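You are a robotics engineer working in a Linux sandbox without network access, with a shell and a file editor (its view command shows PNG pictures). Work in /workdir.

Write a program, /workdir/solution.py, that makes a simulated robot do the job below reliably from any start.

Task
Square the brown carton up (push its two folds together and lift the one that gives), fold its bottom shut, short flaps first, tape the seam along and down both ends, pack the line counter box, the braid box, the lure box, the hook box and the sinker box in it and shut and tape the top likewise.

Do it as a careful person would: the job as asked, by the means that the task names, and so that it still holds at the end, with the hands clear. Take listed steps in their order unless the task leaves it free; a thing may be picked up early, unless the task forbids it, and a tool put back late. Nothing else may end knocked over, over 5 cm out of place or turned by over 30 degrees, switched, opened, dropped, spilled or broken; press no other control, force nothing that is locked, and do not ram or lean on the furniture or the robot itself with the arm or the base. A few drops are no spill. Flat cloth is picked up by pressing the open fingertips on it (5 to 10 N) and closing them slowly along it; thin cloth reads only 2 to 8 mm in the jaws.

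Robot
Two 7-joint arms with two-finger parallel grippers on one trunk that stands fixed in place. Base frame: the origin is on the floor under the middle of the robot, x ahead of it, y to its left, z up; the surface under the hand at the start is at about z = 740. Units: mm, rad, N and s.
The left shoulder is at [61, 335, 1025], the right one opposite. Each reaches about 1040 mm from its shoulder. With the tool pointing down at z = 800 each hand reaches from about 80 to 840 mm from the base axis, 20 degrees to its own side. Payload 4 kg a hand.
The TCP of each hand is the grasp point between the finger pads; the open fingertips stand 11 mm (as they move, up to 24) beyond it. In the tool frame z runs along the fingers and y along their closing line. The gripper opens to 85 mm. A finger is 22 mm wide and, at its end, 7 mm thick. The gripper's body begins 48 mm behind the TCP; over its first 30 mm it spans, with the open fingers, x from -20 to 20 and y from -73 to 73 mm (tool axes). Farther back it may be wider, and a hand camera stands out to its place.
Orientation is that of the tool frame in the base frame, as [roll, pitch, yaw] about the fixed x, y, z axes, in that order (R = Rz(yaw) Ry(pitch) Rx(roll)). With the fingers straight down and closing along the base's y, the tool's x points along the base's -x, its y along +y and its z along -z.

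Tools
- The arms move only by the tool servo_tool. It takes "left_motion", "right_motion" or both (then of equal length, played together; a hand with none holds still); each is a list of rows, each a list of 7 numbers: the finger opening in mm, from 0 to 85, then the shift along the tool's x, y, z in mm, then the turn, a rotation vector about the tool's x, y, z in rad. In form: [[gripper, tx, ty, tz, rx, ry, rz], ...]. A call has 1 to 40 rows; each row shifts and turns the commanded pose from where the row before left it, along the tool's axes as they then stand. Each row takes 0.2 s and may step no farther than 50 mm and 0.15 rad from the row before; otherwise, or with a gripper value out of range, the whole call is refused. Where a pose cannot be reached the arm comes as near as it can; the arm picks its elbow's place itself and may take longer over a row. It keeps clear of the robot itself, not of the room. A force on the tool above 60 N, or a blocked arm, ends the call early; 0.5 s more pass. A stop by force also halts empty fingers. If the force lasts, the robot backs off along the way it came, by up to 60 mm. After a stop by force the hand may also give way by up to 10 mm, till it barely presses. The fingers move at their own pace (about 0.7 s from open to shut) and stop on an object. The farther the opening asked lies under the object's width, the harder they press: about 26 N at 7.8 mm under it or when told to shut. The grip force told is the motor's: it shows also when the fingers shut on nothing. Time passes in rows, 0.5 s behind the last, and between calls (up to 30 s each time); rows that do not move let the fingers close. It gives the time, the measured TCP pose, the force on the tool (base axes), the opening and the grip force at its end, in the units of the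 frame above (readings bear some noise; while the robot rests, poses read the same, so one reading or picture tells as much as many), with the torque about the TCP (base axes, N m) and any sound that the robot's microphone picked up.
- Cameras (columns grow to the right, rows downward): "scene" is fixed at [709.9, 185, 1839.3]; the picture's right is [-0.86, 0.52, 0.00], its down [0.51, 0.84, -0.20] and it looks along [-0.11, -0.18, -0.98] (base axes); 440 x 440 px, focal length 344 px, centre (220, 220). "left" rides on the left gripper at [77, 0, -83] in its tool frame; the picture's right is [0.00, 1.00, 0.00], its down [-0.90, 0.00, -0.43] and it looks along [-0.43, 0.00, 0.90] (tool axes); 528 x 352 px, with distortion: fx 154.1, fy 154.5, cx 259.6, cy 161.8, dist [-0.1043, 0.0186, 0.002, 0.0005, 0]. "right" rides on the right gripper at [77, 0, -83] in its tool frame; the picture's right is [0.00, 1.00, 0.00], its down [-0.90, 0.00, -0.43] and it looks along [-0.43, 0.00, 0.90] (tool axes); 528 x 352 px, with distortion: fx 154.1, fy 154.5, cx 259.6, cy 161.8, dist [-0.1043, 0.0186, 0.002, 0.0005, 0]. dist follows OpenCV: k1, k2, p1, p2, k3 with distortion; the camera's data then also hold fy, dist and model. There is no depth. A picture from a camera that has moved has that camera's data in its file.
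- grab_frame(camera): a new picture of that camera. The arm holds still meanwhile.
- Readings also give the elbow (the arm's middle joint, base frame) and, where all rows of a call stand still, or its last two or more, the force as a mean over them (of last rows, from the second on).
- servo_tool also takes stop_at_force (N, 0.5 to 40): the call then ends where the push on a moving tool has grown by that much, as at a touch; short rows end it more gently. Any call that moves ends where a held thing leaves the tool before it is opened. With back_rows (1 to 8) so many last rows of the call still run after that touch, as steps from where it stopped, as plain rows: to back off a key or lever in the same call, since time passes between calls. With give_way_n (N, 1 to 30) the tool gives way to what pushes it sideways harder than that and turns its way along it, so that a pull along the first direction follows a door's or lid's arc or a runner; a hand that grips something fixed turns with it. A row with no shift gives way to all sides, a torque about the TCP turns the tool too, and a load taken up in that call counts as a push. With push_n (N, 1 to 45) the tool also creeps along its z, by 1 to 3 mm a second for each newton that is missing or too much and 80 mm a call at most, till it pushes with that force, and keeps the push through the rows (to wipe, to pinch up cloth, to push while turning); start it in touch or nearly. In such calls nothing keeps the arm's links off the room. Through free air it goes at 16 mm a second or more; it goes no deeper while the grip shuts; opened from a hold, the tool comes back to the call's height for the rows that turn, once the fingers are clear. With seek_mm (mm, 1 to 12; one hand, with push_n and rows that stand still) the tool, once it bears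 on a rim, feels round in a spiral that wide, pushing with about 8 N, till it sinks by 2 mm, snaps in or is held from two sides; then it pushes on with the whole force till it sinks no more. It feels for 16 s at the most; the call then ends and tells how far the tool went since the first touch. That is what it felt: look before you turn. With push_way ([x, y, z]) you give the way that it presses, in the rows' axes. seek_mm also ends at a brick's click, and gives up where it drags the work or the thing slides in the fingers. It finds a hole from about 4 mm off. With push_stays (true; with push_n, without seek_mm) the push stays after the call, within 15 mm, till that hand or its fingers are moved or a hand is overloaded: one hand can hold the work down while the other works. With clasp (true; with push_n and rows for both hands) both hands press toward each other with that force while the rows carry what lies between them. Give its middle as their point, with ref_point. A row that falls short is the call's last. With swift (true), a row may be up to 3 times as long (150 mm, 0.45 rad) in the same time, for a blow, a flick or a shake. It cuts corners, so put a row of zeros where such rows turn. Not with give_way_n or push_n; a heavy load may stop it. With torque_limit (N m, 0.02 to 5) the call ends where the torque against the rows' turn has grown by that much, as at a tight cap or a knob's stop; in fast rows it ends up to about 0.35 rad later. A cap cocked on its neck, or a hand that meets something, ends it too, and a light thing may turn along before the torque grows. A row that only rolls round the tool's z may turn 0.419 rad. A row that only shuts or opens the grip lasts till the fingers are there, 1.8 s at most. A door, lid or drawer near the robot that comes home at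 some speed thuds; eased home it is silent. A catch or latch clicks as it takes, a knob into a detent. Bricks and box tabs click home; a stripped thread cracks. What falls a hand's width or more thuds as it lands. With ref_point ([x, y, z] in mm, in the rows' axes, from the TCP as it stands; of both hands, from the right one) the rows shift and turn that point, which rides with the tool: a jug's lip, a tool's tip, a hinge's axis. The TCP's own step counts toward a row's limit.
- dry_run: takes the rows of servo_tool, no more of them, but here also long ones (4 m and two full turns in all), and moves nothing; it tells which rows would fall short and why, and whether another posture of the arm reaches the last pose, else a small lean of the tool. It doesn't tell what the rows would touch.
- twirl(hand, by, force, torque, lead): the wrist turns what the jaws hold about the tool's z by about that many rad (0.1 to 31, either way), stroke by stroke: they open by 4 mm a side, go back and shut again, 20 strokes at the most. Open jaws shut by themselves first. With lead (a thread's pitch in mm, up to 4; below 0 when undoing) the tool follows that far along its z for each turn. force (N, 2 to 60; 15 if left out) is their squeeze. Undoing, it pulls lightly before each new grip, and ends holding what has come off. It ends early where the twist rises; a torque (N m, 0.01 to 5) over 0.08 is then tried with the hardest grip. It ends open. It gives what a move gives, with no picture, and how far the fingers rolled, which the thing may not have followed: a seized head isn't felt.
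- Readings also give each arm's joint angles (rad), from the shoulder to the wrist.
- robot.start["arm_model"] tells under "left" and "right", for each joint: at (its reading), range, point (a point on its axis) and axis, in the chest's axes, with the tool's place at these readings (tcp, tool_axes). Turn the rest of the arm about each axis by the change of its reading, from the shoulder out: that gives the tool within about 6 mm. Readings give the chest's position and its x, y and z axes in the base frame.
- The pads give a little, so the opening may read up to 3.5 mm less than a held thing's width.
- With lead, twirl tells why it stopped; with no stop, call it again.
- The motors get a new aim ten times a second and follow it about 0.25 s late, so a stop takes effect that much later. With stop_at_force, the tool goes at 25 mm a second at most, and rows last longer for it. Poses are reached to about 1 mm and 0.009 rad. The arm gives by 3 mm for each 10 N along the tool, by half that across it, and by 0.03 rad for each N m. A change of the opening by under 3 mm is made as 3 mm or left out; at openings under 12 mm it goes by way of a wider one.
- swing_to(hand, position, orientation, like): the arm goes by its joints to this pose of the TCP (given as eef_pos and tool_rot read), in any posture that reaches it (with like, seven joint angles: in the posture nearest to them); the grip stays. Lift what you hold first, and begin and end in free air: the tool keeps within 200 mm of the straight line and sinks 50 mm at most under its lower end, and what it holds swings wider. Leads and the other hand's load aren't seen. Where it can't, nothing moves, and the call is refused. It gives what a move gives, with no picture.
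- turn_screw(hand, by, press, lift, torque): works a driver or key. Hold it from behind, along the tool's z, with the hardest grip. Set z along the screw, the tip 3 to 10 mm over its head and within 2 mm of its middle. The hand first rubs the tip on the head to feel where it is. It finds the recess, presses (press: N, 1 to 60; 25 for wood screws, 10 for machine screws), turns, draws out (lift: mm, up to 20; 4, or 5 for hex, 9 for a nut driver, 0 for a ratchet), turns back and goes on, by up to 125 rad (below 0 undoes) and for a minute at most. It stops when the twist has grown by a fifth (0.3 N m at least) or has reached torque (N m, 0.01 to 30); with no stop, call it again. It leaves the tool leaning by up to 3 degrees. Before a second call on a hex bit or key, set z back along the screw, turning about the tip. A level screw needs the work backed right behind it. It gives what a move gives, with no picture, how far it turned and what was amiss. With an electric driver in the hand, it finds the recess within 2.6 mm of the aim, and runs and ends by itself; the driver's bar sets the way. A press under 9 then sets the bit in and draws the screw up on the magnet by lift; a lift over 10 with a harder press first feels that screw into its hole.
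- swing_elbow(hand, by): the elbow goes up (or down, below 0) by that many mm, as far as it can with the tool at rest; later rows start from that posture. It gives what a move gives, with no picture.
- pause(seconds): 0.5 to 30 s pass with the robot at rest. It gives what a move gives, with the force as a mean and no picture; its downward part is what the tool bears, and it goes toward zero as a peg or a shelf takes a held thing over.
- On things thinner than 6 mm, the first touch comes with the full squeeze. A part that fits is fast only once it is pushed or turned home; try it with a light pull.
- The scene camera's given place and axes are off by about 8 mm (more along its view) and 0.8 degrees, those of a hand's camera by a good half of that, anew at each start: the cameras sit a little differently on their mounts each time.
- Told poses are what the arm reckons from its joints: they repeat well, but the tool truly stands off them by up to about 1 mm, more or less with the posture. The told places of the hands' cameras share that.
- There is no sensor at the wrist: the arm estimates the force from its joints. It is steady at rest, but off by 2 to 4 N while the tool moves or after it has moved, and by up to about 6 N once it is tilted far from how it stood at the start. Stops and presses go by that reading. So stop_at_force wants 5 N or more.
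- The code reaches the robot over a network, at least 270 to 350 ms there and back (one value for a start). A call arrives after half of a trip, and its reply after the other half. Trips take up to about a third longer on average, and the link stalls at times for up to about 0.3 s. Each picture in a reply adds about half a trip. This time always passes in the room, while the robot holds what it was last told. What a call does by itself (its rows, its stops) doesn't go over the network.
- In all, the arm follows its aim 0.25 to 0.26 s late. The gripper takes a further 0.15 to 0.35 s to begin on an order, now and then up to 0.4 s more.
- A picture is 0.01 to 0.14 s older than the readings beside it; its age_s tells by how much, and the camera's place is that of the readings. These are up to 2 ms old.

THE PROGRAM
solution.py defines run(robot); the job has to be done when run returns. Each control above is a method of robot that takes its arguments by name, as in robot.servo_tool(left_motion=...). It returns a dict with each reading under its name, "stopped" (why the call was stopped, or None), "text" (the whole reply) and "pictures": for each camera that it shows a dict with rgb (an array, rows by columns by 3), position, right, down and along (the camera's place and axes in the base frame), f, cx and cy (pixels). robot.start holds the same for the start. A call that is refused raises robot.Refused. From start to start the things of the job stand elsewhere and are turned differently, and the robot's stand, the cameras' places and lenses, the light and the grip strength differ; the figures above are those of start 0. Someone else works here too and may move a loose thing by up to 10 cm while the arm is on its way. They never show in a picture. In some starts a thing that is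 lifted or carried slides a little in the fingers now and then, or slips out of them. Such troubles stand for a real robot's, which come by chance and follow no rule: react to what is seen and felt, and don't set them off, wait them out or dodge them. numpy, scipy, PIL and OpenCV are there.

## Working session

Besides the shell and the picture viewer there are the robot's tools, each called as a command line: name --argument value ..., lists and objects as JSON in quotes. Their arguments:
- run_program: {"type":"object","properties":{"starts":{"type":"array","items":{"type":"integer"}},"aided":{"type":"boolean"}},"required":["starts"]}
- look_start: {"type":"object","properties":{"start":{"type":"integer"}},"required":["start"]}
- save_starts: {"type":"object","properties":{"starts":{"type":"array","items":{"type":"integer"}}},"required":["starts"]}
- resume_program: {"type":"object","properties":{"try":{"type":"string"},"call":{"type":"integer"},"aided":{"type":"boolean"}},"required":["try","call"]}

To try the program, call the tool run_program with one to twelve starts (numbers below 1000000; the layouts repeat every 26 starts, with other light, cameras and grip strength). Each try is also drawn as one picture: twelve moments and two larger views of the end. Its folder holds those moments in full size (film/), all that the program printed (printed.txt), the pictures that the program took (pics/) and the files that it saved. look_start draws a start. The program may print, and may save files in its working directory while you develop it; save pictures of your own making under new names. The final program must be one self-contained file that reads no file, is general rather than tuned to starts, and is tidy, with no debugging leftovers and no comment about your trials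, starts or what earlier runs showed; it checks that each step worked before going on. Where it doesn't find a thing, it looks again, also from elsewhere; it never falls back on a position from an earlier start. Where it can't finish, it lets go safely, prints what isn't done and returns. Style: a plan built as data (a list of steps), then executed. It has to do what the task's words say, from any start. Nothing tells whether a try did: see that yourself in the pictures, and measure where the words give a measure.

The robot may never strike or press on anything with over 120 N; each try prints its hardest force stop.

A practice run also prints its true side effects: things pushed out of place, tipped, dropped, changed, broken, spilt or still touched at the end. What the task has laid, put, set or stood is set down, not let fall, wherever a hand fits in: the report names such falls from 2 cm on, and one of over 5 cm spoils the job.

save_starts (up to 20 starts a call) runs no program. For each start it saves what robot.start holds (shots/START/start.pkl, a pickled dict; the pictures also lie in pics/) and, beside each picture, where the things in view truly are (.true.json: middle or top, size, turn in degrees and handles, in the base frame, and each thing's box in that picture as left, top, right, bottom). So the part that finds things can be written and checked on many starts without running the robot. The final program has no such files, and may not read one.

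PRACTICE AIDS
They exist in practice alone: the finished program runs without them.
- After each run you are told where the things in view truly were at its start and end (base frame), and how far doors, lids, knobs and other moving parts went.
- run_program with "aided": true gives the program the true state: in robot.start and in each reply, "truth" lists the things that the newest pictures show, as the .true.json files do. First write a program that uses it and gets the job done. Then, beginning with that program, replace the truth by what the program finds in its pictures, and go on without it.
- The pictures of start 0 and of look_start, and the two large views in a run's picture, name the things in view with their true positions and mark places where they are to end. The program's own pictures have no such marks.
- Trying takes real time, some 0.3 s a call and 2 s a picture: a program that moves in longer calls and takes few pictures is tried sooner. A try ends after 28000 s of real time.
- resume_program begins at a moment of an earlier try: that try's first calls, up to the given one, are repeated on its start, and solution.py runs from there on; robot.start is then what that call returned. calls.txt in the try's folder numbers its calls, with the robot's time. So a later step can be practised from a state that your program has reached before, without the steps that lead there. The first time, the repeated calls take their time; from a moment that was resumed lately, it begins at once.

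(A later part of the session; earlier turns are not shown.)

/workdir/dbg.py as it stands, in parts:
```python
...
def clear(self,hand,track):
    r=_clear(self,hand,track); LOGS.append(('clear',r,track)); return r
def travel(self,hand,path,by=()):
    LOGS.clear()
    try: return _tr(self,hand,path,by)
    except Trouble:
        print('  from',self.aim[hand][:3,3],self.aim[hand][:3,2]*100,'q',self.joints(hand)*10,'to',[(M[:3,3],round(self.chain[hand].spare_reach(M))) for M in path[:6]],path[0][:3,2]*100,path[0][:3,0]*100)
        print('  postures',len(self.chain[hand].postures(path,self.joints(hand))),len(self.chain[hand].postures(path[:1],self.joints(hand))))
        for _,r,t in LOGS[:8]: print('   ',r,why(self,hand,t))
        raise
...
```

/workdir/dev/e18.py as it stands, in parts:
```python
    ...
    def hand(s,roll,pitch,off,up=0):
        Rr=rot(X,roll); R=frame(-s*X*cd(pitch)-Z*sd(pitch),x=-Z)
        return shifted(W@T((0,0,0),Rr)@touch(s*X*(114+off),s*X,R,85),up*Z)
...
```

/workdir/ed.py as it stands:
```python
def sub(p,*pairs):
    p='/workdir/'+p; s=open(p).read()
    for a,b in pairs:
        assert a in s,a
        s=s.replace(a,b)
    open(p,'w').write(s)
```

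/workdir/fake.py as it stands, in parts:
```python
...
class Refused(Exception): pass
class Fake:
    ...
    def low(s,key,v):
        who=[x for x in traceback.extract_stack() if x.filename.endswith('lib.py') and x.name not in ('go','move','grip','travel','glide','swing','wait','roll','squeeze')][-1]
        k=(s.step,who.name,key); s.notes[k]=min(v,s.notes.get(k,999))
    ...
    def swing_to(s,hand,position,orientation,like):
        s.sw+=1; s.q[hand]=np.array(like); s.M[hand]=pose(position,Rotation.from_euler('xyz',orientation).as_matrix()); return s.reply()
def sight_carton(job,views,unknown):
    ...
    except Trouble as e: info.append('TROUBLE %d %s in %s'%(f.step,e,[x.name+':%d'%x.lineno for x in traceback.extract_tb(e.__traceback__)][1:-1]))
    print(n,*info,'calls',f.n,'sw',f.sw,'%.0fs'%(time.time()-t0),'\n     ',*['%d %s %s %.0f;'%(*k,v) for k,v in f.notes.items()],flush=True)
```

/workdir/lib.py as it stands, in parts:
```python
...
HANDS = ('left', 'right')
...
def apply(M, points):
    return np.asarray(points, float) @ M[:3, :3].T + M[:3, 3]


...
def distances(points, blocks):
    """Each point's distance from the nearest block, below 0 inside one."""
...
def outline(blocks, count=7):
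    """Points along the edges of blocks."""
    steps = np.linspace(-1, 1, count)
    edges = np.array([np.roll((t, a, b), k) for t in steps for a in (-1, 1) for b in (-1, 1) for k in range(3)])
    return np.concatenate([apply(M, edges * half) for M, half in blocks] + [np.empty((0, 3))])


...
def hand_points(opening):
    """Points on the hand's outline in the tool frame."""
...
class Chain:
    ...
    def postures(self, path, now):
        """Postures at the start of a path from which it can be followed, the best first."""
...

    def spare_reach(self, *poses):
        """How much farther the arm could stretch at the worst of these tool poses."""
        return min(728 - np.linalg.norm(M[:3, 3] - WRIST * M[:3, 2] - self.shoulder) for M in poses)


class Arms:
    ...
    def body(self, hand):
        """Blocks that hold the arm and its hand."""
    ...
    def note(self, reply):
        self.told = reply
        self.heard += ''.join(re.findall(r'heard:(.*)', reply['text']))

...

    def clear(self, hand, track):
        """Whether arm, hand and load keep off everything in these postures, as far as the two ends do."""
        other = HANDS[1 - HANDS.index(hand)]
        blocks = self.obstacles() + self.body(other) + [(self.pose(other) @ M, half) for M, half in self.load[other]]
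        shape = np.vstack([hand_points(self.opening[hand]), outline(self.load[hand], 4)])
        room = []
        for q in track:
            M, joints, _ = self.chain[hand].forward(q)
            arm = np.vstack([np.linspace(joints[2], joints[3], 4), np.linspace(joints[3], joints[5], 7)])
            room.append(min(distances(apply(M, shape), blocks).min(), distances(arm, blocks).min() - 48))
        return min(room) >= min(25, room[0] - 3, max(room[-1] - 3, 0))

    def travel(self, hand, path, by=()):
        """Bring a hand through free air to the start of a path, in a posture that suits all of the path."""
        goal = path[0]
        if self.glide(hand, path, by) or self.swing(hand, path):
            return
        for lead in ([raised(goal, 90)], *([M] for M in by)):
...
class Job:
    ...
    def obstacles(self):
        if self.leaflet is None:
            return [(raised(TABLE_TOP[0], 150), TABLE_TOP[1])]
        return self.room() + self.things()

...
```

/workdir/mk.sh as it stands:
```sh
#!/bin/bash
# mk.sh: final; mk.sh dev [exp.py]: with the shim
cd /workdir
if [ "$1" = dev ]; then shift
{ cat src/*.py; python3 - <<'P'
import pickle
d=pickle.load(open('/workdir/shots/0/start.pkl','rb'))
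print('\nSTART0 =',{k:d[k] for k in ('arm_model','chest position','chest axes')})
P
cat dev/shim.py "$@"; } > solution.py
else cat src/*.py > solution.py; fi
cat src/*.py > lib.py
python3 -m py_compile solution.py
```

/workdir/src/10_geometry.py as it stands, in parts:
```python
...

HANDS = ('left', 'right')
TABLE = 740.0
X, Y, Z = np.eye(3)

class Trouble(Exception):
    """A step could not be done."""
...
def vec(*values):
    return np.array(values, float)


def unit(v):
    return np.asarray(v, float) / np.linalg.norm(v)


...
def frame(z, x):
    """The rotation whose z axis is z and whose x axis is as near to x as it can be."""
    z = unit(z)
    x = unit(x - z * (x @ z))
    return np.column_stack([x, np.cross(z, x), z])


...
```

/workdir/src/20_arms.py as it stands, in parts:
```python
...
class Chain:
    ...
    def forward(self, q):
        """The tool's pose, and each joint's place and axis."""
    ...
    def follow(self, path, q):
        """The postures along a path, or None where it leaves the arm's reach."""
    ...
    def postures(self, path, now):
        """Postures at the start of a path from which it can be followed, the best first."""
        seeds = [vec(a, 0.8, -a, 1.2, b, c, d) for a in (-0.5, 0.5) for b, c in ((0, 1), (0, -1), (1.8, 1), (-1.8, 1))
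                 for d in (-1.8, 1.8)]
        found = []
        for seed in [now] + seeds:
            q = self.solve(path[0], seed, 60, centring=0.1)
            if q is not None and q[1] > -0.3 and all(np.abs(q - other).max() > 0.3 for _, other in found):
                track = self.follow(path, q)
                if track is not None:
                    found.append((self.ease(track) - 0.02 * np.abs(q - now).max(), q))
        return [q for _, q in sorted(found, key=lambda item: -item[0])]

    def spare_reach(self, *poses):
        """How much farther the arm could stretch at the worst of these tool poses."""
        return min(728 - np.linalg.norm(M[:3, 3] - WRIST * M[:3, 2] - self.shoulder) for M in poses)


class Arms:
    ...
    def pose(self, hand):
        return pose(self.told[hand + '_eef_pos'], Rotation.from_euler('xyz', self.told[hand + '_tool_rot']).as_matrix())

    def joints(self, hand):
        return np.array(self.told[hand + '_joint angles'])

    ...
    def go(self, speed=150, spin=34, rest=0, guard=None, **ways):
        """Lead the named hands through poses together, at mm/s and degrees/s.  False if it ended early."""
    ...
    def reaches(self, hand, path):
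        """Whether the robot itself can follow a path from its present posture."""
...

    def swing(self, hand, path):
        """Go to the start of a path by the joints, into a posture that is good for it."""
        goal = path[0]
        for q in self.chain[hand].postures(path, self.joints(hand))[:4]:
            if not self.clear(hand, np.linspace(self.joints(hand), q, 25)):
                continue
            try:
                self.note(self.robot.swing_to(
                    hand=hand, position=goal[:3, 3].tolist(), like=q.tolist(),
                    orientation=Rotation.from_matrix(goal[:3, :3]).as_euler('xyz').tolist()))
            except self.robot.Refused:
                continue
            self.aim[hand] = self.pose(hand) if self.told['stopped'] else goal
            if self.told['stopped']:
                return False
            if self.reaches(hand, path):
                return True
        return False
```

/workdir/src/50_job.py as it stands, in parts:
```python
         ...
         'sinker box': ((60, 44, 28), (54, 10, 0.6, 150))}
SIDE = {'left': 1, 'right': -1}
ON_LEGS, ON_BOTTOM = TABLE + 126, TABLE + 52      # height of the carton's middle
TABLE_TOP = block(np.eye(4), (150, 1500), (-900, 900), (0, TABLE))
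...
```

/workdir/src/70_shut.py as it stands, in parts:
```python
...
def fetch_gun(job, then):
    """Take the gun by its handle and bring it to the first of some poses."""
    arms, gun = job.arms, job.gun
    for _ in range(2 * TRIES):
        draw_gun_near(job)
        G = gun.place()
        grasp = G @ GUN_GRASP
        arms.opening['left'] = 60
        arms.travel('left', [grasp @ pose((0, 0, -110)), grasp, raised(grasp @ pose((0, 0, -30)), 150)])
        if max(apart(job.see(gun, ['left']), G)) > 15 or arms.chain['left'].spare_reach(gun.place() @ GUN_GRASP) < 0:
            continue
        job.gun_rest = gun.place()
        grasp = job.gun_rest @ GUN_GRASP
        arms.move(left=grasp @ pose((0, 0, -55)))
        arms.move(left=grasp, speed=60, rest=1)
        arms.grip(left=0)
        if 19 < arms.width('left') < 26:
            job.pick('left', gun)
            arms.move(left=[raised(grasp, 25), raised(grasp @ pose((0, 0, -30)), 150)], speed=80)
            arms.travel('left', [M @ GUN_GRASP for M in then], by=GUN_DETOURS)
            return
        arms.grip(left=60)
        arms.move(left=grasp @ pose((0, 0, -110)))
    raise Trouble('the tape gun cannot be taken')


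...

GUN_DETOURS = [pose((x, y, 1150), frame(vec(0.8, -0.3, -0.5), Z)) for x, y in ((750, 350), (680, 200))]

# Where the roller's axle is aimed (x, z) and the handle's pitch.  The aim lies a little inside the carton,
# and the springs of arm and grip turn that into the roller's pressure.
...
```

```bash
cd /workdir && export OMP_NUM_THREADS=1 && python - <<'E'
from ed import sub
s=open('src/20_arms.py').read()
i=s.index("    def travel(self"); j=s.index("    def swing(self")
s=s[:i]+'''    def aloft(self, hand, M, height):
        """A pose raised, and drawn towards the shoulder as far as it takes to stay within reach."""
        chain = self.chain[hand]
        toward = unit((chain.shoulder - M[:3, 3]) * (1, 1, 0))
        poses = [pose(height * Z + back * toward) @ M for back in range(0, 200, 10)]
        return next((M for M in poses if chain.spare_reach(M) > 10), poses[-1])

    def travel(self, hand, path):
        """Bring a hand through free air to the start of a path, in a posture that suits all of the path."""
        leads = [[]] + [[self.aloft(hand, path[0], height)] for height in (90, 180)]
        stations = [None, self.aloft(hand, self.aim[hand], 130)]
        stations += [pose((x, y * SIDE[hand], z), frame(vec(ahead, 0, -1), X))
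                     for x, y, z, ahead in ((600, 260, 1160, 0.7), (760, 260, 1260, 2.5))]
        for ease in (0.1, -1):
            for station in stations:
                if station is not None and not (self.glide(hand, [station], -1) or self.swing(hand, [station])):
                    continue
                if self.glide(hand, path, ease):
                    return
                for lead in leads:
                    if self.swing(hand, lead + path) and (not lead or self.glide(hand, path, -1)):
                        return
                if station is not None and self.glide(hand, path, 0):
                    return
        raise Trouble('the %s arm finds no way to %s' % (hand, path[0][:3, 3].round()))

    def glide(self, hand, path, ease):
        """Go to the start of a path in the present posture, if that is good for it."""
        chain, start, goal = self.chain[hand], self.aim[hand], path[0]
        top = max(start[2, 3], goal[2, 3])
        for extra in (None, 0, 50, 100, 170):
            via = [] if extra is None else [self.aloft(hand, M, top + extra - M[2, 3]) for M in (start, goal)]
            lead = chain.follow([start] + via + [goal], self.joints(hand))
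            if lead is None or not self.clear(hand, lead):
                continue
            rest = chain.follow(path, lead[-1])
            if rest is not None and chain.ease(rest) > ease and self.reaches(hand, via + path):
                return self.go(**{hand: via + [goal]}, speed=220, spin=40)
        return False

'''+s[j:]
open('src/20_arms.py','w').write(s)
sub('src/20_arms.py',("self.ease(track) - 0.02 * np.abs(q - now).max()","self.ease(track) - 0.02 * np.abs(q - now).max() - 0.3 * (q[5] < 0)"))
sub('src/10_geometry.py',("HANDS = ('left', 'right')\n","HANDS = ('left', 'right')\nSIDE = {'left': 1, 'right': -1}\n"))
sub('src/50_job.py',("SIDE = {'left': 1, 'right': -1}\n",""))
sub('src/70_shut.py',(", by=GUN_DETOURS",""),("GUN_DETOURS = [pose((x, y, 1150), frame(vec(0.8, -0.3, -0.5), Z)) for x, y in ((750, 350), (680, 200))]\n\n",""))
sub('dbg.py',("def travel(self,hand,path,by=()):","def travel(self,hand,path):"),("_tr(self,hand,path,by)","_tr(self,hand,path)"),("LOGS[:8]","LOGS[:3]"))
sub('fake.py',("s.sw+=1; s.q[hand]","ch=s.ch[hand]; P=np.array([ch.forward(q)[0][:3,3] for q in np.linspace(s.q[hand],like,15)]); a,b=P[0],P[-1]; t=np.clip((P-a)@(b-a)/((b-a)@(b-a)+1e-6),0,1)\n        if np.linalg.norm(P-a-t[:,None]*(b-a),axis=1).max()>200 or P[:,2].min()<min(a[2],b[2])-50: raise Refused('x')\n        if like[5]<0: s.low(hand[0]+' flipped',0)\n        s.sw+=1; s.q[hand]"))
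E
./mk.sh dev; (python dbg.py 0 1 2 3 4 5 6 7 8 9 10 11 12 > /tmp/a.txt &  python dbg.py 13 14 15 16 17 18 19 20 21 22 23 24 25 > /tmp/b.txt; wait); cat /tmp/a.txt /tmp/b.txt | grep -v '^ *$' | cut -c1-300
```

```text
0 slide [-83.  46.  15.] r-8 gun [ 0.  0. 20.] [630. 160. 100.] [650. 170.  90.] calls 286 sw 12 46s 
      8 turn_over l flipped 0; 8 turn_over r flipped 0; 11 take_box l flipped 0; 12 take_box l flipped 0;
1 slide [-26.  43.   5.] r8 gun [0. 0. 0.] [640.  60.  95.] [620. 110.  90.] calls 280 sw 10 37s 
      8 turn_over l flipped 0; 8 turn_over r flipped 0; 12 take_box l flipped 0; 16 hold_flaps r flipped 0;
  from [ 669.   98. 1085.] [ 28.  -0. -96.] q [  5.   7.   3.   8.  30. -14.  13.] to [(array([ 340., -106.,  864.]), 344), (array([ 340., -106.,  774.]), 359), (array([ 340., -106.,  864.]), 344), (array([629.,  20., 971.]), 42), (array([629.,  20., 789.]), 73)] [ 29. -40. -87.] [ 51. -70.  50.]
  postures 4 8
    False start 31 end 74 min 15 at 3/25 block 7/23
    False start 31 end 74 min 14 at 3/25 block 7/23
    False start 31 end 74 min 1 at 6/25 block 10/23
2 slide [-1. 41. 30.] r6 gun [ 0.  0. 21.] [640.  50.  95.] [650.  50.  90.] TROUBLE 11 the left arm finds no way to [ 340. -106.  864.] in ['pack:1613', 'take_box:1589', 'travel:24'] calls 180 sw 7 30s 
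      7 hold_flaps r flipped 0; 8 turn_over l flipped 0; 8 turn_over r flipped 0; 10 take_box l flipped 0;
  from [ 760.  260. 1260.] [ 93.  -0. -37.] q [  8.   3.  10.  15.  24.  -3. -27.] to [(array([510., 283., 991.]), 214), (array([510., 258., 991.]), 220), (array([510., 243., 992.]), 222), (array([510., 228., 990.]), 224), (array([510., 214., 984.]), 227), (array([510., 202., 975.]), 230)] [ -0. -64
  postures 9 9
    True start 184 end 25 min 25 at 24/25 block 4/23
    True start 184 end 25 min 25 at 24/25 block 4/23
    True start 184 end 25 min 25 at 24/25 block 4/23
3 slide [0. 0. 0.] r22 gun [0. 0. 3.] [510. 120.  90.] TROUBLE 5 the left arm finds no way to [510. 283. 991.] in ['fold_short_flaps:1228', 'travel:24'] calls 64 sw 1 15s 
  from [ 760.  260. 1260.] [ 93.   0. -37.] q [-1.  3. -3. 15.  9.  3. -9.] to [(array([ 606., -115.,  864.]), 15), (array([ 606., -115.,  774.]), 28), (array([ 606., -115.,  864.]), 15), (array([571., 200., 971.]), 65), (array([571., 200., 789.]), 108)] [ -7. -16. -98.] [-42. -89.  17.]
  postures 3 7
    False start 34 end 72 min 18 at 1/25 block 10/23
    False start 34 end 72 min 16 at 1/25 block 10/23
    False start 34 end 72 min 14 at 1/25 block 10/23
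4 slide [0. 0. 0.] r11 gun [0. 0. 0.] [590. 140.  90.] [590. 140.  90.] TROUBLE 12 the left arm finds no way to [ 606. -115.  864.] in ['pack:1613', 'take_box:1589', 'travel:24'] calls 177 sw 5 27s 
      8 turn_over l flipped 0; 8 turn_over r flipped 0;
  from [ 491.  447. 1213.] [ 28. -65. -71.] q [-14.   8. -16.  11. -30. -16. -20.] to [(array([620., 313., 991.]), 110), (array([620., 288., 991.]), 117), (array([620., 273., 992.]), 120), (array([620., 258., 990.]), 123), (array([620., 244., 984.]), 126), (array([620., 232., 975.]), 130)] [ -0. -64
  postures 8 8
    False start 184 end 25 min 20 at 23/25 block 4/23
    False start 184 end 25 min 17 at 23/25 block 4/23
    True start 184 end 25 min 22 at 23/25 block 4/23
5 slide [0. 0. 0.] r-0 gun [0. 0. 0.] [620. 150.  90.] TROUBLE 5 the left arm finds no way to [620. 313. 991.] in ['fold_short_flaps:1228', 'travel:24'] calls 41 sw 2 8s 
  from [ 760.  260. 1260.] [ 93.   0. -37.] q [ -4.   3.  -7.  15.  12.   4. -11.] to [(array([422.,  21., 864.]), 224), (array([422.,  21., 774.]), 243), (array([422.,  21., 864.]), 224), (array([561., 260., 971.]), 94), (array([561., 260., 789.]), 140)] [   0.    0. -100.] [-85. -53.   0.]
  postures 3 7
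    False start 30 end 54 min -2 at 2/5 block 10/23
    False start 30 end 54 min 19 at 3/8 block 7/23
    True start 30 end 54 min 30 at 0/9 block 7/23
6 slide [-52. -31.   0.] r8 gun [ 0.  0. 14.] [580. 200.  90.] [580. 200.  90.] TROUBLE 12 the left arm finds no way to [422.  21. 864.] in ['pack:1613', 'take_box:1589', 'travel:24'] calls 198 sw 8 32s 
      8 turn_over l flipped 0; 8 turn_over r flipped 0; 9 take_box r flipped 0; 10 park r flipped 0;
  from [ 511.  377. 1213.] [ 28. -65. -71.] q [-13.   8. -16.  12. -30. -15. -21.] to [(array([626., 242., 991.]), 133), (array([628., 217., 991.]), 134), (array([629., 202., 992.]), 132), (array([631., 187., 990.]), 131), (array([632., 173., 984.]), 129), (array([633., 161., 975.]), 129)] [  6. -64
  postures 8 8
    False start 187 end 25 min 15 at 23/25 block 4/23
    False start 187 end 25 min 20 at 23/25 block 4/23
    False start 187 end 25 min 17 at 23/25 block 4/23
7 slide [-14.  14.  10.] r8 gun [0. 0. 4.] [640.  80.  95.] TROUBLE 5 the left arm finds no way to [626. 242. 991.] in ['fold_short_flaps:1228', 'travel:24'] calls 65 sw 2 10s 
  from [ 760.  260. 1260.] [ 93.  -0. -37.] q [ 26.  -3.  23.  15.  12.   4. -11.] to [(array([451., 209., 896.]), 461), (array([512., 130., 896.]), 436), (array([512., 130., 967.]), 459), (array([ 540.,  124., 1035.]), 423), (array([ 578.,  119., 1062.]), 309), (array([ 619.,  117., 1044.]), 192)] 
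  postures 6 7
    False start 190 end 45 min -1 at 18/25 block 4/23
    False start 190 end 45 min 0 at 20/25 block 0/23
    False start 190 end 45 min -135 at 19/25 block 0/23
8 slide [0. 0. 0.] r-3 gun [0. 0. 0.] TROUBLE 4 the left arm finds no way to [451. 209. 896.] in ['stand_up:1161', 'travel:24'] calls 39 sw 0 10s 
  from [ 760.  260. 1260.] [ 93.  -0. -37.] q [  7.   3.   7.  15.  28.  -2. -30.] to [(array([620., 363., 991.]), 90), (array([620., 338., 991.]), 98), (array([620., 323., 992.]), 103), (array([620., 308., 990.]), 108), (array([620., 294., 984.]), 113), (array([620., 282., 975.]), 118)] [ -0. -64. 
  postures 7 7
    True start 184 end 25 min 25 at 24/25 block 4/23
    True start 184 end 25 min 25 at 24/25 block 4/23
    True start 184 end 25 min 25 at 24/25 block 4/23
9 slide [0. 0. 0.] r22 gun [0. 0. 0.] [620. 200.  90.] TROUBLE 5 the left arm finds no way to [620. 363. 991.] in ['fold_short_flaps:1228', 'travel:24'] calls 53 sw 0 13s 
  from [ 760.  260. 1260.] [ 93.  -0. -37.] q [ 1.  3. -1. 15.  7.  3. -8.] to [(array([477., -60., 864.]), 136), (array([477., -60., 774.]), 151), (array([477., -60., 864.]), 136), (array([621.,  98., 971.]), 27), (array([621.,  98., 789.]), 67)] [ 12.  12. -98.] [-68. -71. -17.]
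  postures 3 6
    False start 27 end 75 min -2 at 2/7 block 7/23
    False start 27 end 75 min 8 at 3/10 block 7/23
    True start 27 end 75 min 27 at 0/11 block 13/23
10 slide [-14.  14.   5.] r5 gun [0. 0. 4.] [640. 150.  90.] [640. 140.  90.] TROUBLE 11 the left arm finds no way to [477. -60. 864.] in ['pack:1613', 'take_box:1589', 'travel:24'] calls 192 sw 7 34s 
      4 stand_up l REACH 231; 8 turn_over l flipped 0; 8 turn_over r flipped 0; 9 take_box l REACH 156;
  from [ 760.  260. 1260.] [ 93.  -0. -37.] q [ 4.  3.  4. 15.  2.  2. -3.] to [(array([ 462., -108.,  864.]), 76), (array([ 462., -108.,  774.]), 87), (array([ 462., -108.,  864.]), 76), (array([666., 108., 971.]), 13), (array([666., 108., 789.]), 48)] [ 17.  30. -94.] [-47. -81. -34.]
  postures 2 6
    False start 30 end 78 min -1 at 2/6 block 7/23
    False start 30 end 78 min 15 at 3/9 block 7/23
    True start 30 end 78 min 30 at 0/9 block 7/23
11 slide [-27.  17.  10.] r-2 gun [-90.  44.  14.] [670.  60. 100.] [690.  50.  95.] TROUBLE 12 the left arm finds no way to [ 462. -108.  864.] in ['pack:1613', 'take_box:1589', 'travel:24'] calls 219 sw 7 45s 
      3 overbend l table 1; 4 stand_up l flipped 0; 5 fold_short_flaps l REACH 25; 7 hold_flaps r flipped 0; 8 turn_over l flipped 0; 8 turn_over r flipped 0;
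12 slide [-26.  66.  20.] r7 gun [0. 0. 0.] [640.  60.  95.] [650.  70.  90.] calls 280 sw 10 38s 
      4 stand_up l flipped 0; 5 fold_short_flaps l REACH 24; 7 hold_flaps r flipped 0; 8 turn_over l flipped 0; 8 turn_over r flipped 0; 11 park r flipped 0; 11 take_box arm-arm 4; 16 hold_flaps r flipped 0;
  from [ 516. -132. 1277.] [ 61.  -8. -79.] q [ 8.  6. -7.  5. 10. 17. 22.] to [(array([ 579., -196., 1097.]), 45), (array([ 581., -166., 1062.]), 82), (array([ 583., -147., 1062.]), 95), (array([ 583., -147., 1115.]), 70), (array([ 583., -150., 1129.]), 61), (array([ 583., -145., 1137.]), 60)] [ 61
  postures 6 6
    False start 88 end -11 min -11 at 9/10 block 21/20
    False start 88 end -11 min -11 at 12/14 block 21/20
    False start 88 end -11 min -11 at 14/15 block 21/20
13 slide [-9.  5.  0.] r5 gun [-39.  23.  20.] [600. -10.  85.] TROUBLE 7 the left arm finds no way to [ 579. -196. 1097.] in ['tape_seam:1487', 'run_tape:1431', 'fetch_gun:1385', 'travel:24'] calls 112 sw 23 21s 
      7 hold_flaps r flipped 0;
  from [ 760.  260. 1260.] [ 93.   0. -37.] q [  7.   3.   7.  15.  28.  -2. -30.] to [(array([630., 273., 991.]), 111), (array([630., 248., 991.]), 116), (array([630., 233., 992.]), 117), (array([630., 218., 990.]), 118), (array([630., 204., 984.]), 120), (array([630., 192., 975.]), 122)] [ -0. -64
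  postures 9 9
    True start 184 end 25 min 25 at 24/25 block 4/23
    True start 184 end 25 min 25 at 24/25 block 4/23
    True start 184 end 25 min 25 at 24/25 block 4/23
14 slide [0. 0. 5.] r7 gun [0. 0. 0.] [630. 110.  90.] TROUBLE 5 the left arm finds no way to [630. 273. 991.] in ['fold_short_flaps:1228', 'travel:24'] calls 63 sw 2 13s 
      4 stand_up l flipped 0;
  from [ 511.  377. 1213.] [ 28. -65. -71.] q [-13.   8. -16.  12. -30. -15. -21.] to [(array([626., 242., 991.]), 133), (array([628., 217., 991.]), 135), (array([629., 202., 992.]), 133), (array([631., 187., 990.]), 132), (array([632., 173., 984.]), 130), (array([633., 161., 975.]), 130)] [  6. -64
  postures 8 8
    False start 187 end 25 min 15 at 23/25 block 4/23
    False start 187 end 25 min 20 at 23/25 block 4/23
    False start 187 end 25 min 17 at 23/25 block 4/23
15 slide [ 0.  0. 15.] r7 gun [0. 0. 7.] [640.  80.  95.] TROUBLE 5 the left arm finds no way to [626. 242. 991.] in ['fold_short_flaps:1228', 'travel:24'] calls 67 sw 2 11s 
      3 overbend l table 1;
  from [ 567.  274. 1433.] [ 66. -15. -74.] q [  1.   2.   0.   6.  30. -16. -30.] to [(array([630., 173., 991.]), 120), (array([630., 148., 991.]), 121), (array([630., 133., 992.]), 118), (array([630., 118., 990.]), 115), (array([630., 104., 984.]), 113), (array([630.,  92., 975.]), 112)] [ -0. -64
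  postures 9 9
    True start 184 end 25 min 25 at 24/25 block 4/23
    True start 184 end 25 min 25 at 24/25 block 4/23
    True start 184 end 25 min 25 at 24/25 block 4/23
16 slide [0. 0. 5.] r9 gun [-64.  39.  21.] [630.  10.  90.] TROUBLE 5 the left arm finds no way to [630. 173. 991.] in ['fold_short_flaps:1228', 'travel:24'] calls 79 sw 2 14s 
      4 stand_up l flipped 0; 5 fold_short_flaps l REACH 24;
  from [ 521.  417. 1213.] [ 28. -65. -71.] q [-13.   8. -16.  11. -30. -16. -21.] to [(array([636., 282., 991.]), 115), (array([638., 257., 991.]), 119), (array([639., 242., 992.]), 118), (array([641., 227., 990.]), 118), (array([642., 213., 984.]), 118), (array([643., 201., 975.]), 119)] [  6. -64
  postures 9 9
    False start 187 end 25 min 16 at 23/25 block 4/23
    False start 187 end 25 min 20 at 23/25 block 4/23
    False start 187 end 25 min 18 at 23/25 block 4/23
17 slide [0. 0. 0.] r-2 gun [ 0.  0. 19.] [650. 120.  95.] TROUBLE 5 the left arm finds no way to [636. 282. 991.] in ['fold_short_flaps:1228', 'travel:24'] calls 55 sw 2 11s 
18 slide [-51.  16. -15.] r5 gun [ 0.  0. 12.] [640. 140.  90.] [650. 150.  85.] calls 271 sw 9 27s 
      8 turn_over l flipped 0; 8 turn_over r flipped 0;
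  from [ 521.  357. 1213.] [ 28. -65. -71.] q [-12.   7. -16.  12. -30. -14. -22.] to [(array([636., 222., 991.]), 126), (array([638., 197., 991.]), 127), (array([639., 182., 992.]), 125), (array([641., 167., 990.]), 122), (array([642., 153., 984.]), 120), (array([643., 141., 975.]), 119)] [  6. -64
  postures 8 8
    False start 187 end 25 min 15 at 23/25 block 4/23
    False start 187 end 25 min 16 at 23/25 block 4/23
    False start 187 end 25 min 20 at 23/25 block 4/23
19 slide [ 0.  0. 15.] r7 gun [0. 0. 6.] [650.  60.  95.] TROUBLE 5 the left arm finds no way to [636. 222. 991.] in ['fold_short_flaps:1228', 'travel:24'] calls 67 sw 2 11s 
      3 overbend l table 1;
20 slide [-19.  40.   0.] r5 gun [0. 0. 0.] TROUBLE 4 a move ended early (out of reach) in ['stand_up:1168'] calls 43 sw 1 2s 
      4 stand_up l REACH 317;
  from [ 541.  367. 1213.] [ 28. -65. -71.] q [-12.   8. -16.  11. -30. -15. -21.] to [(array([656., 232., 991.]), 107), (array([658., 207., 991.]), 108), (array([659., 192., 992.]), 105), (array([661., 177., 990.]), 103), (array([662., 163., 984.]), 102), (array([663., 151., 975.]), 101)] [  6. -64
  postures 8 8
    False start 187 end 25 min 16 at 23/25 block 4/23
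    False start 187 end 25 min 21 at 23/25 block 4/23
    False start 187 end 25 min 16 at 23/25 block 4/23
21 slide [-17. -25.   5.] r-5 gun [-62.  42.  22.] [670.  70.  95.] TROUBLE 5 the left arm finds no way to [656. 232. 991.] in ['fold_short_flaps:1228', 'travel:24'] calls 68 sw 3 19s 
22 slide [-28.  31.   5.] r5 gun [0. 0. 0.] [630. 150.  90.] [640. 100.  90.] calls 274 sw 12 34s 
      8 turn_over l flipped 0; 8 turn_over r flipped 0; 11 take_box l flipped 0; 12 take_box l flipped 0; 16 hold_flaps r flipped 0;
  from [ 760.  260. 1260.] [ 93.   0. -37.] q [  7.   3.   7.  15.  28.  -2. -30.] to [(array([600., 293., 991.]), 133), (array([600., 268., 991.]), 139), (array([600., 253., 992.]), 141), (array([600., 238., 990.]), 143), (array([600., 224., 984.]), 146), (array([600., 212., 975.]), 149)] [ -0. -64
  postures 8 8
    True start 184 end 25 min 25 at 24/25 block 4/23
    True start 184 end 25 min 25 at 24/25 block 4/23
    True start 184 end 25 min 25 at 24/25 block 4/23
23 slide [12. 16.  0.] r14 gun [0. 0. 2.] [600. 130.  90.] TROUBLE 5 the left arm finds no way to [600. 293. 991.] in ['fold_short_flaps:1228', 'travel:24'] calls 72 sw 1 14s 
  from [ 760.  260. 1260.] [ 93.   0. -37.] q [  8.   3.   9.  15.  26.  -2. -28.] to [(array([666., 212., 917.]), 121), (array([668., 187., 917.]), 121), (array([669., 173., 918.]), 119), (array([670., 159., 916.]), 117), (array([672., 145., 911.]), 114), (array([673., 134., 903.]), 112)] [  6. -64
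  postures 8 8
    True start 50 end 25 min 25 at 24/25 block 4/23
    True start 50 end 25 min 25 at 24/25 block 4/23
    True start 50 end 25 min 25 at 24/25 block 4/23
24 slide [-14.   2.  15.] r6 gun [-44.  24.  10.] [600. -20.  80.] [680.  50.  95.] TROUBLE 14 the left arm finds no way to [666. 212. 917.] in ['fold_short_flaps:1228', 'travel:24'] calls 231 sw 9 33s 
      3 overbend l table 1; 8 turn_over l flipped 0; 8 turn_over r flipped 0; 10 take_box r flipped 0; 11 park r flipped 0; 12 take_box l flipped 0; 13 take_box l flipped 0;
  from [ 760.  260. 1260.] [ 93.  -0. -37.] q [  7.   3.   7.  15.  28.  -2. -29.] to [(array([642., 270., 991.]), 132), (array([646., 246., 991.]), 133), (array([649., 231., 992.]), 130), (array([651., 216., 990.]), 128), (array([654., 202., 984.]), 126), (array([656., 190., 975.]), 124)] [ 11. -63
  postures 8 8
    True start 192 end 25 min 25 at 24/25 block 4/23
    True start 192 end 25 min 25 at 24/25 block 4/23
    True start 192 end 25 min 25 at 24/25 block 4/23
25 slide [-109.   24.    5.] r-6 gun [-44.  33.  20.] [670. 110. 100.] TROUBLE 5 the left arm finds no way to [642. 270. 991.] in ['fold_short_flaps:1228', 'travel:24'] calls 72 sw 1 22s 
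      3 pop_open r hand-thing -4;
```

```bash
cd /workdir && export OMP_NUM_THREADS=1 && python - <<'E'
from ed import sub
s=open('src/20_arms.py').read()
i=s.index("    def clear(self"); j=s.index("    def aloft(self")
s=s[:i]+'''    def clear(self, hand, track):
        """Whether arm, hand and load keep off everything in these postures; near the ends less room will do."""
        other = HANDS[1 - HANDS.index(hand)]
        blocks = self.obstacles() + self.body(other) + [(self.pose(other) @ M, half) for M, half in self.load[other]]
        shape = np.vstack([hand_points(self.opening[hand]), outline(self.load[hand], 4)])
        points = []
        for q in track:
            M, joints, _ = self.chain[hand].forward(q)
            points.append([*np.linspace(joints[2], joints[3], 4), *np.linspace(joints[3], joints[5], 7), *apply(M, shape)])
        points = np.array(points)
        room = distances(points.reshape(-1, 3), blocks).reshape(len(track), -1)
        room = np.minimum(room[:, :11].min(axis=1) - 48, room[:, 11:].min(axis=1))
        needs = [min(room[end] - 3, room[end] / 2) + np.linalg.norm(points[:, 11] - points[end, 11], axis=1) / 5
                 for end in (0, -1)]
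        return room[-1] > -5 and (room >= np.minimum(np.minimum(*needs), 25)).all()

'''+s[j:]
i=s.index("    def travel(self"); j=s.index("    def glide(self")
s=s[:i]+'''    def travel(self, hand, path):
        """Bring a hand through free air to the start of a path, in a posture that suits all of the path."""
        for lift in (0, 130, 130):
            if lift:
                self.glide(hand, [self.aloft(hand, self.aim[hand], lift)], -1)
            if self.glide(hand, path, 0.1) or self.swing(hand, path, 0):
                return
            for lead in ([], *([self.aloft(hand, path[0], height)] for height in (90, 180))):
                if self.swing(hand, lead + path, 0, 0.5, 1) and (not lead or self.glide(hand, path, -1)):
                    return
            if self.glide(hand, path, -1):
                return
        raise Trouble('the %s arm finds no way to %s' % (hand, path[0][:3, 3].round()))

'''+s[j:]
i=s.index("    def swing(self")
s=s[:i]+'''    def swing(self, hand, path, *lifts):
        """Go to the start of a path by the joints, into a posture that is good for it.

        On the way the arm may be raised by some share towards a pose in which the hand is high above everything.
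        """
        chain, now = self.chain[hand], self.joints(hand)
        for goal, lift in itertools.product(chain.postures(path, now)[:3], lifts):
            high = [q + lift * (vec(0, 0.1, 0, 1.2, 0, 0, 0) - q) * (0, 1, 0, 1, 0, 0, 0) for q in (now, goal)]
            legs = [leg for a, b in zip([now] + high, high + [goal]) for leg in chain.legs(a, b)]
            if not self.clear(hand, np.concatenate(legs)):
                continue
            for leg in legs:
                M = path[0] if leg is legs[-1] else chain.forward(leg[-1])[0]
                try:
                    self.note(self.robot.swing_to(hand=hand, position=M[:3, 3].tolist(), like=leg[-1].tolist(),
                                                  orientation=Rotation.from_matrix(M[:3, :3]).as_euler('xyz').tolist()))
                except self.robot.Refused:
                    break
                self.aim[hand] = self.pose(hand) if self.told['stopped'] else M
                if self.told['stopped']:
                    return False
            else:
                return self.reaches(hand, path)
            if leg is not legs[0]:
                return False
        return False
'''
open('src/20_arms.py','w').write(s)
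sub('src/20_arms.py',('''    def spare_reach(''','''    def legs(self, a, b):
        """The straight way between two postures, in pieces over which the tool keeps near a straight line."""
        if np.abs(b - a).max() < 1e-6:
            return []
        track = np.linspace(a, b, 3 + int(np.abs(b - a).max() / 0.1))
        places = np.array([self.forward(q)[0][:3, 3] for q in track])
        strays = np.linalg.norm(places - np.linspace(places[0], places[-1], len(track)), axis=1).max()
        if strays < 160 and places[:, 2].min() > places[[0, -1], 2].min() - 35:
            return [track]
        return self.legs(a, (a + b) / 2) + self.legs((a + b) / 2, b)

    def spare_reach('''),(" - 0.02 * np.abs(q - now).max() - 0.3 * (q[5] < 0)"," - 0.04 * np.abs(q - now).max()"),
 ("if self.glide(hand, path, 0.1) or self.swing(hand, path, 0):","if self.glide(hand, path, 0.1):"))
sub('fake.py',("        if like[5]<0: s.low(hand[0]+' flipped',0)\n",""),("print(n,*info,'calls',f.n,'sw',f.sw,'%.0fs'%(time.time()-t0),'\\n     ',","print(n,*(info if len(sys.argv)<5 else [x for x in info if 'TROUBLE' in x]),'sw',f.sw,'%.0fs'%(time.time()-t0),"))
E
cat > all.sh <<'E'
export OMP_NUM_THREADS=1; cat src/*.py > lib.py
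(python fake.py 0 1 2 3 4 5 6 7 8 9 10 11 12 > /tmp/a.txt &  python fake.py 13 14 15 16 17 18 19 20 21 22 23 24 25 > /tmp/b.txt; wait); cat /tmp/a.txt /tmp/b.txt | cut -c1-220
E
./mk.sh dev; bash all.sh
```

```text
0 sw 44 22s
1 sw 26 13s
2 sw 32 14s
3 sw 54 16s
4 sw 38 13s
5 sw 45 12s
6 sw 41 12s 3 pop_open arm-arm 10;
7 sw 30 11s
8 TROUBLE 4 the left arm finds no way to [451. 209. 896.] in ['stand_up:1178'] sw 0 4s
9 sw 31 11s
10 sw 45 11s
11 sw 41 16s 3 overbend l table 1;
12 sw 28 11s 11 take_box arm-arm 4;
13 TROUBLE 7 the left arm finds no way to [ 579. -196. 1097.] in ['tape_seam:1504', 'run_tape:1448', 'fetch_gun:1402'] sw 22 8s
14 sw 47 14s
15 sw 38 14s 3 overbend l table 1;
16 sw 47 15s
17 sw 31 14s
18 sw 35 13s
19 sw 35 12s 3 overbend l table 1;
20 sw 37 12s
21 sw 30 18s
22 sw 45 11s
23 sw 40 11s
24 sw 33 12s 3 overbend l table 1;
25 TROUBLE 5 a move ended early (out of reach) in ['fold_short_flaps:1251'] sw 14 9s 3 pop_open r hand-thing -4; 5 fold_short_flaps r REACH -11;
```

run_program --starts '[4]' --aided true

```text
start 4: the program ran to its end; ended at 613 s after 170 calls; force stops 0; side effects: none; picture: runs/032_start4/film.png
truly, at the start (base frame, mm): line counter box middle [513.0, -251.0, 760.0], turned 64.0 degrees; brown carton inside top [619.0, 230.0, 818.0], turned -135.0 degrees; braid box middle [497.0, -80.0, 758.0], turned -42.0 degrees; lure box middle [428.0, -128.0, 754.0], turned 106.0 degrees; hook box middle [606.0, -115.0, 752.0], turned -115.0 degrees; sinker box middle [336.0, 93.0, 754.0], turned 129.0 degrees; brown carton left bottom flap middle [615.0, 283.0, 748.0], turned to 0.0 degrees (shut 90.0, open 0.0); brown carton front bottom flap middle [588.0, 261.0, 742.0], turned to 0.0 degrees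 (shut 90.0, open 0.0); brown carton back bottom flap middle [482.0, 155.0, 751.0], turned to 0.0 degrees (shut 90.0, open 0.0); brown carton left wall middle [675.0, 223.0, 748.0], turned to 2.0 degrees (shut 90.0, open 0.0); brown carton back wall middle [545.0, 92.0, 751.0], turned to 178.0 degrees (shut 90.0, open 0.0); brown carton left top flap middle [735.0, 163.0, 748.0], turned to 0.0 degrees (shut 90.0, open 0.0); brown carton front top flap middle [713.0, 135.0, 742.0], turned to 0.0 degrees (shut 90.0, open 0.0); brown carton back top flap middle [607.0, 29.0, 751.0], turned to 0.0 degrees (shut 90.0, open 0.0)
truly, at the end (base frame, mm): brown carton middle [516.0, 152.0, 866.0], turned -90.0 degrees; line counter box middle [513.0, -251.0, 760.0], turned 64.0 degrees; brown carton inside top [593.0, 152.0, 911.0], turned -90.0 degrees; braid box middle [497.0, -80.0, 758.0], turned -42.0 degrees; lure box middle [428.0, -128.0, 754.0], turned 106.0 degrees; hook box middle [606.0, -115.0, 752.0], turned -115.0 degrees; sinker box middle [336.0, 93.0, 754.0], turned 129.0 degrees; brown carton right bottom flap middle [594.0, 75.0, 919.0], turned to 81.3 degrees (shut 90.0, open 0.0); brown carton left bottom flap middle [592.0, 224.0, 919.0], turned to 81.5 degrees (shut 90.0, open 0.0); brown carton back bottom flap middle [670.0, 147.0, 955.0], turned to -0.7 degrees (shut 90.0, open 0.0); brown carton front bottom flap middle [516.0, 152.0, 955.0], turned to 0.1 degrees (shut 90.0, open 0.0); brown carton right wall middle [593.0, 38.0, 866.0], turned to 88.0 degrees (shut 90.0, open 0.0); brown carton left wall middle [593.0, 261.0, 866.0], turned to 88.0 degrees (shut 90.0, open 0.0); brown carton back wall middle [670.0, 147.0, 866.0], turned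 to 92.0 degrees (shut 90.0, open 0.0); brown carton right top flap middle [592.0, 38.0, 782.0], turned to -0.0 degrees (shut 90.0, open 0.0); brown carton left top flap middle [593.0, 261.0, 782.0], turned to -0.0 degrees (shut 90.0, open 0.0)
truly, parts that move: brown carton left bottom flap turns from 90 (shut) to 0 (open) degrees: 0 at the start, 0 to 134.8 on the way, 81.5 at the end; brown carton front bottom flap turns from 90 (shut) to 0 (open) degrees: 0 at the start, 0 to 0.1 on the way, 0.1 at the end; brown carton back bottom flap turns from 90 (shut) to 0 (open) degrees: 0 at the start, -2.5 to 0 on the way, -0.7 at the end; brown carton left wall turns from 90 (shut) to 0 (open) degrees: 2 at the start, 2 to 135 on the way, 88 at the end; brown carton back wall turns from 90 (shut) to 0 (open) degrees: 178 at the start, 45 to 178 on the way, 92 at the end; brown carton left top flap turns from 90 (shut) to 0 (open) degrees: 0 at the start, 0 to 0 on the way, -0 at the end; brown carton front top flap turns from 90 (shut) to 0 (open) degrees: 0 at the start, 0 to 0.8 on the way, 0.6 at the end; brown carton back top flap turns from 90 (shut) to 0 (open) degrees: 0 at the start, 0 to 0 on the way, 0 at the end
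bad carton look 7 step 3
FAILED step 5 Trouble('the short flaps do not stay down')
```

```bash
cd /workdir && ls runs/032_start4 && cut -c1-170 runs/032_start4/log.txt | grep -v ' swing ' | head -130
```

```text
calls.txt
dev.pkl
film
film.png
log.txt
pics
printed.txt
solution.py
==== 0 look round
2 4s servo look_round L 472 357 997 F 1 0 4 g85.1 
4 8s servo look_round R 471 -237 997 F 0 -0 1 g85.1 
9 13s servo look_round L 652 323 977 F 3 3 3 g85.1 
12 17s servo look_round L 495 164 984 F 0 0 2 g85.1 
15 21s servo look_round L 520 80 949 F 0 1 3 g85.1 
18 28s servo look_round L 472 356 996 F 2 -0 2 g85.1 
20 32s servo look_round R 418 -85 996 F -0 -1 0 g85.1 
23 36s servo look_round R 490 -28 950 F -0 -1 -1 g85.1 
26 42s servo look_round R 470 -237 997 F 0 0 -2 g85.1 
  mounts [  4.8   0.2 -12.4   0.    0.7  -0.6] [ 2.3  3.7 -2.4  0.4  0.2 -0.4] [-2.8  0.9  2.7  0.4 -0.2 -0.4]
  gun [ 970.8  164.6  312.7]
  flat err [-0.1  1.1  0.1] ('li', array([-0.3, -0.5,  0.5])) ('br', array([-0.8, -0.3,  0.5])) ('lu', array([-0.4, -0.3,  0.1])) ('ho', array([ 0. , -0.6,  0.7])) ('si',
==== 1 slide the flat carton to a free place
==== 2 bring the tape gun within reach
==== 3 square the carton up
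28 65s servo pop_open L 743 293 821 F -0 2 1 g50.4 
30 69s servo pop_open R 456 3 851 F -1 -2 -0 g50.4 
  SEE carton #6  0s a0.60  597 144 45 | 2 0 0 0 0 err [-0.4 -0.3  0.1] | 0 0 0 0 0 tilt 0 
34 72s servo pop_open L 742 290 806 F 0 1 3 g50.4 R 456 2 806 F -1 0 -1 g50.4 
35 74s servo pop_open L 742 290 763 F 0 1 3 g50.4 R 456 1 764 F -1 -1 0 g50.1 
36 76s servo pop_open L 737 288 767 F 7 7 1 g50.4 R 462 8 762 F -8 -9 0 g50.4 
37 78s servo pop_open L 737 289 785 F 8 9 3 g50.4 R 463 9 780 F -6 -7 -3 g50.4 
38 80s servo pop_open L 735 290 790 F 17 18 3 g50.4 R 465 11 777 F -17 -18 1 g50.4 
  SEE carton #7  1s a0.32  595 155 47 | 7 0 0 0 0 err [-0.1  6.4  1.1] | -7 0 0 0 0 tilt 7 BAD
42 92s servo pop_open L 735 284 766 F 0 0 2 g50.4 R 466 11 816 F -0 -1 -0 g50.4 
43 94s servo pop_open L 742 290 766 F -0 0 3 g50.4 R 459 5 921 F 0 1 -1 g50.1 
  SEE carton #8  1s a0.61  595 141 45 | 24 0 0 0 0 err [-0.8 -0.1  0.2] | -0 0 0 0 0 tilt 0 
48 100s servo overbend R 460 4 875 F -4 -3 -2 g55.2 
49 102s servo overbend L 738 285 766 F -0 2 3 g50.4 R 482 27 818 F 0 -1 -0 g55.2 
50 108s servo overbend L 643 190 765 F 2 4 1 g50.4 R 483 28 907 F -1 -3 -0 g56.3 
51 109s servo overbend R 483 28 902 F -1 -3 3 g56.3 
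52 112s servo overbend L 723 272 963 F 0 1 1 g50.4 
53 115s servo overbend R 507 52 899 F -2 -1 1 g54.3 STOP stopped in row 8 (right hand): the held thing left the tool; the commanded pose is now the
54 119s servo overbend R 545 90 859 F -2 -4 4 g54.3 
55 150s pause overbend L 724 271 963 F 1 1 2 g50.4 R 545 91 859 F -1 -4 4 g54.9 
56 155s servo overbend R 470 14 985 F 1 -1 -2 g54.3 
58 160s servo see_carton L 423 393 1037 F 2 0 3 g50.4 
60 164s servo see_carton R 422 -201 1035 F -0 1 -1 g54.0 
  SEE carton #9  1s a0.55  505 51 45 | 92 0 0 0 0 err [ 2.  -0.   0.1] | -0 0 0 0 0 tilt 0 
==== 4 stand the carton bottom up
  SEE carton #10  0s a0.51  505 51 45 | 92 0 0 0 0 err [ 2.2 -0.   0. ] | -1 0 0 0 0 tilt 0 
72 188s servo stand_up L 486 179 896 F 1 -2 3 g50.4 
73 190s servo stand_up L 487 179 896 F 1 -2 3 g3.6 
74 197s servo stand_up L 667 140 988 F 0 -1 1 g3.6 
75 199s servo stand_up L 668 140 972 F 1 -0 1 g3.6 
76 201s servo let_go L 668 140 972 F 1 -0 1 g40.0 
77 203s servo stand_up L 668 170 1024 F 0 -2 1 g40.0 
79 206s servo see_carton L 461 437 1083 F 0 0 4 g40.0 
81 208s servo see_carton R 462 -157 1083 F -1 -1 -3 g54.0 
  SEE carton #11  0s a0.51  592 149 91 | 86 1 -0 -2 1 err [ 1.6  0.5  0.4] | -0 1 -0 -2 2 tilt 0 
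==== 5 fold the short flaps of the bottom
  SEE carton #12  0s a0.51  593 148 90 | 86 1 -1 -2 -1 err [ 1.5  0.4  0.4] | -0 1 -1 -2 -0 tilt 0 
93 230s servo fold_short_flaps R 594 -16 990 F -2 -2 -0 g0.0 
  SEE carton #13  1s a0.57  593 148 90 | 87 1 2 0 -1 err [ 1.4 -0.2 -0.1] | 0 1 2 0 -1 tilt 0 
97 238s servo fold_short_flaps L 593 214 904 F 0 -2 5 g0.0 R 593 82 905 F 2 0 5 g0.0 
98 269s pause fold_short_flaps L 593 215 902 F -1 -3 3 g0.0 R 594 81 902 F -1 1 2 g0.0 
99 285s pause fold_short_flaps L 593 215 902 F -1 -3 3 g0.0 R 594 81 902 F -1 1 2 g0.0 
100 289s servo fold_short_flaps L 593 215 1047 F 1 -1 1 g0.0 R 593 80 1047 F 1 -0 -4 g0.0 
  SEE carton #14  3s a0.54  594 149 90 | 89 81 3 81 -0 err [ 1.  -0.8 -0.1] | 1 -0 2 -0 0 tilt 0 
105 295s servo fold_short_flaps L 594 217 974 F 0 -1 2 g0.0 
107 297s servo fold_short_flaps R 594 81 973 F -1 -2 -1 g0.0 
  SEE carton #15  1s a0.57  594 149 90 | 89 80 1 82 -0 err [ 1.  -0.9 -0.3] | 1 -1 1 0 1 tilt 0 
111 303s servo fold_short_flaps L 594 216 902 F 2 -3 4 g0.0 R 594 81 902 F 0 -0 2 g0.0 
112 334s pause fold_short_flaps L 594 216 902 F 2 -3 4 g0.0 R 594 81 902 F 0 0 2 g0.0 
113 350s pause fold_short_flaps L 594 216 902 F 2 -4 4 g0.0 R 594 81 902 F 0 0 2 g0.0 
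114 354s servo fold_short_flaps L 594 216 1047 F 0 -1 2 g0.0 R 594 81 1047 F 0 -3 -0 g0.0 
  SEE carton #16  3s a0.55  593 149 90 | 88 81 3 81 -0 err [ 0.9 -0.4  0. ] | 0 -1 3 -0 0 tilt 0 
119 360s servo fold_short_flaps L 594 217 973 F -0 1 3 g0.0 
121 362s servo fold_short_flaps R 593 80 973 F 0 -1 -2 g0.0 
  SEE carton #17  1s a0.56  593 149 90 | 89 81 1 81 -0 err [ 1.1 -0.4 -0.1] | 1 -1 1 0 1 tilt 0 
125 368s servo fold_short_flaps L 593 216 902 F -2 -4 5 g0.0 R 594 82 902 F -2 2 0 g0.0 
126 399s pause fold_short_flaps L 593 216 902 F -3 -4 4 g0.0 R 594 82 902 F -2 3 0 g0.0 
127 415s pause fold_short_flaps L 593 216 902 F -2 -4 4 g0.0 R 594 82 902 F -2 3 0 g0.0 
128 419s servo fold_short_flaps L 594 216 1047 F 1 0 4 g0.0 R 594 82 1047 F -0 -4 -3 g0.0 
  SEE carton #18  3s a0.55  594 149 90 | 89 81 3 81 -0 err [ 0.7 -0.8 -0.2] | 0 -1 3 -0 0 tilt 0 
133 425s servo fold_short_flaps L 594 216 974 F 0 -0 4 g0.0 
135 427s servo fold_short_flaps R 594 80 973 F -0 -2 -2 g0.0 
  SEE carton #19  0s a0.58  594 149 90 | 89 80 2 82 -0 err [ 0.7 -1.  -0.3] | 0 -1 2 0 0 tilt 0 
139 433s servo fold_short_flaps L 594 215 902 F 2 -1 4 g0.0 R 594 82 902 F -2 0 3 g0.0 
140 464s pause fold_short_flaps L 594 215 902 F 1 -2 3 g0.0 R 594 82 902 F -2 1 2 g0.0 
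141 480s pause fold_short_flaps L 594 215 902 F 1 -2 3 g0.0 R 594 82 902 F -2 1 2 g0.0 
142 484s servo fold_short_flaps L 594 216 1047 F -1 0 0 g0.0 R 594 81 1046 F 0 -2 -3 g0.0 
  SEE carton #20  3s a0.56  594 149 90 | 88 81 3 81 -0 err [ 1.  -0.7 -0.1] | 0 -1 3 -0 0 tilt 0 
147 490s servo fold_short_flaps L 594 218 974 F -0 0 3 g0.0 
149 492s servo fold_short_flaps R 594 82 973 F 0 -2 1 g0.0 
  SEE carton #21  0s a0.57  594 150 90 | 88 80 2 82 -0 err [ 1.1 -0.9 -0.3] | 0 -1 2 0 1 tilt 0 
153 498s servo fold_short_flaps L 594 216 902 F 0 0 5 g0.0 R 594 82 902 F -3 0 4 g0.0 
154 528s pause fold_short_flaps L 594 216 902 F -0 0 5 g0.0 R 594 82 902 F -2 0 3 g0.0 
155 544s pause fold_short_flaps L 594 216 902 F -1 0 5 g0.0 R 594 82 902 F -2 -0 3 g0.0 
156 548s servo fold_short_flaps L 594 216 1047 F 2 -1 4 g0.0 R 594 82 1046 F 0 -3 -1 g0.0 
  SEE carton #22  3s a0.55  594 150 90 | 88 81 3 81 -0 err [ 0.7 -0.6 -0. ] | 0 -1 3 -0 0 tilt 0 
161 554s servo fold_short_flaps L 594 217 974 F -0 -0 3 g0.0 
163 556s servo fold_short_flaps R 593 81 973 F -1 -2 0 g0.0 
  SEE carton #23  0s a0.56  594 150 90 | 88 80 2 81 -0 err [ 1.1 -0.8 -0.1] | 0 -1 1 0 1 tilt 0 
167 562s servo fold_short_flaps L 594 216 903 F 1 -1 5 g0.0 R 593 83 902 F 1 1 3 g0.0 
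168 593s pause fold_short_flaps L 594 217 902 F -0 -1 4 g0.0 R 593 83 902 F 1 1 3 g0.0 
169 609s pause fold_short_flaps L 594 217 902 F -0 -1 4 g0.0 R 593 83 902 F 1 1 2 g0.0 
170 613s servo fold_short_flaps L 594 217 1046 F 2 -3 1 g0.0 R 594 82 1046 F -0 -4 -2 g0.0 
Traceback (most recent call last):
  File "solution.py", line 1811, in run
    LOG('==== %d %s'%(Dev.step,name)); step(job,*details); after_step(job)
                                       ~~~~^^^^^^^^^^^^^^
  File "solution.py", line 1254, in fold_short_flaps
    raise Trouble('the short flaps do not stay down')
<run_path>.Trouble: the short flaps do not stay down
```

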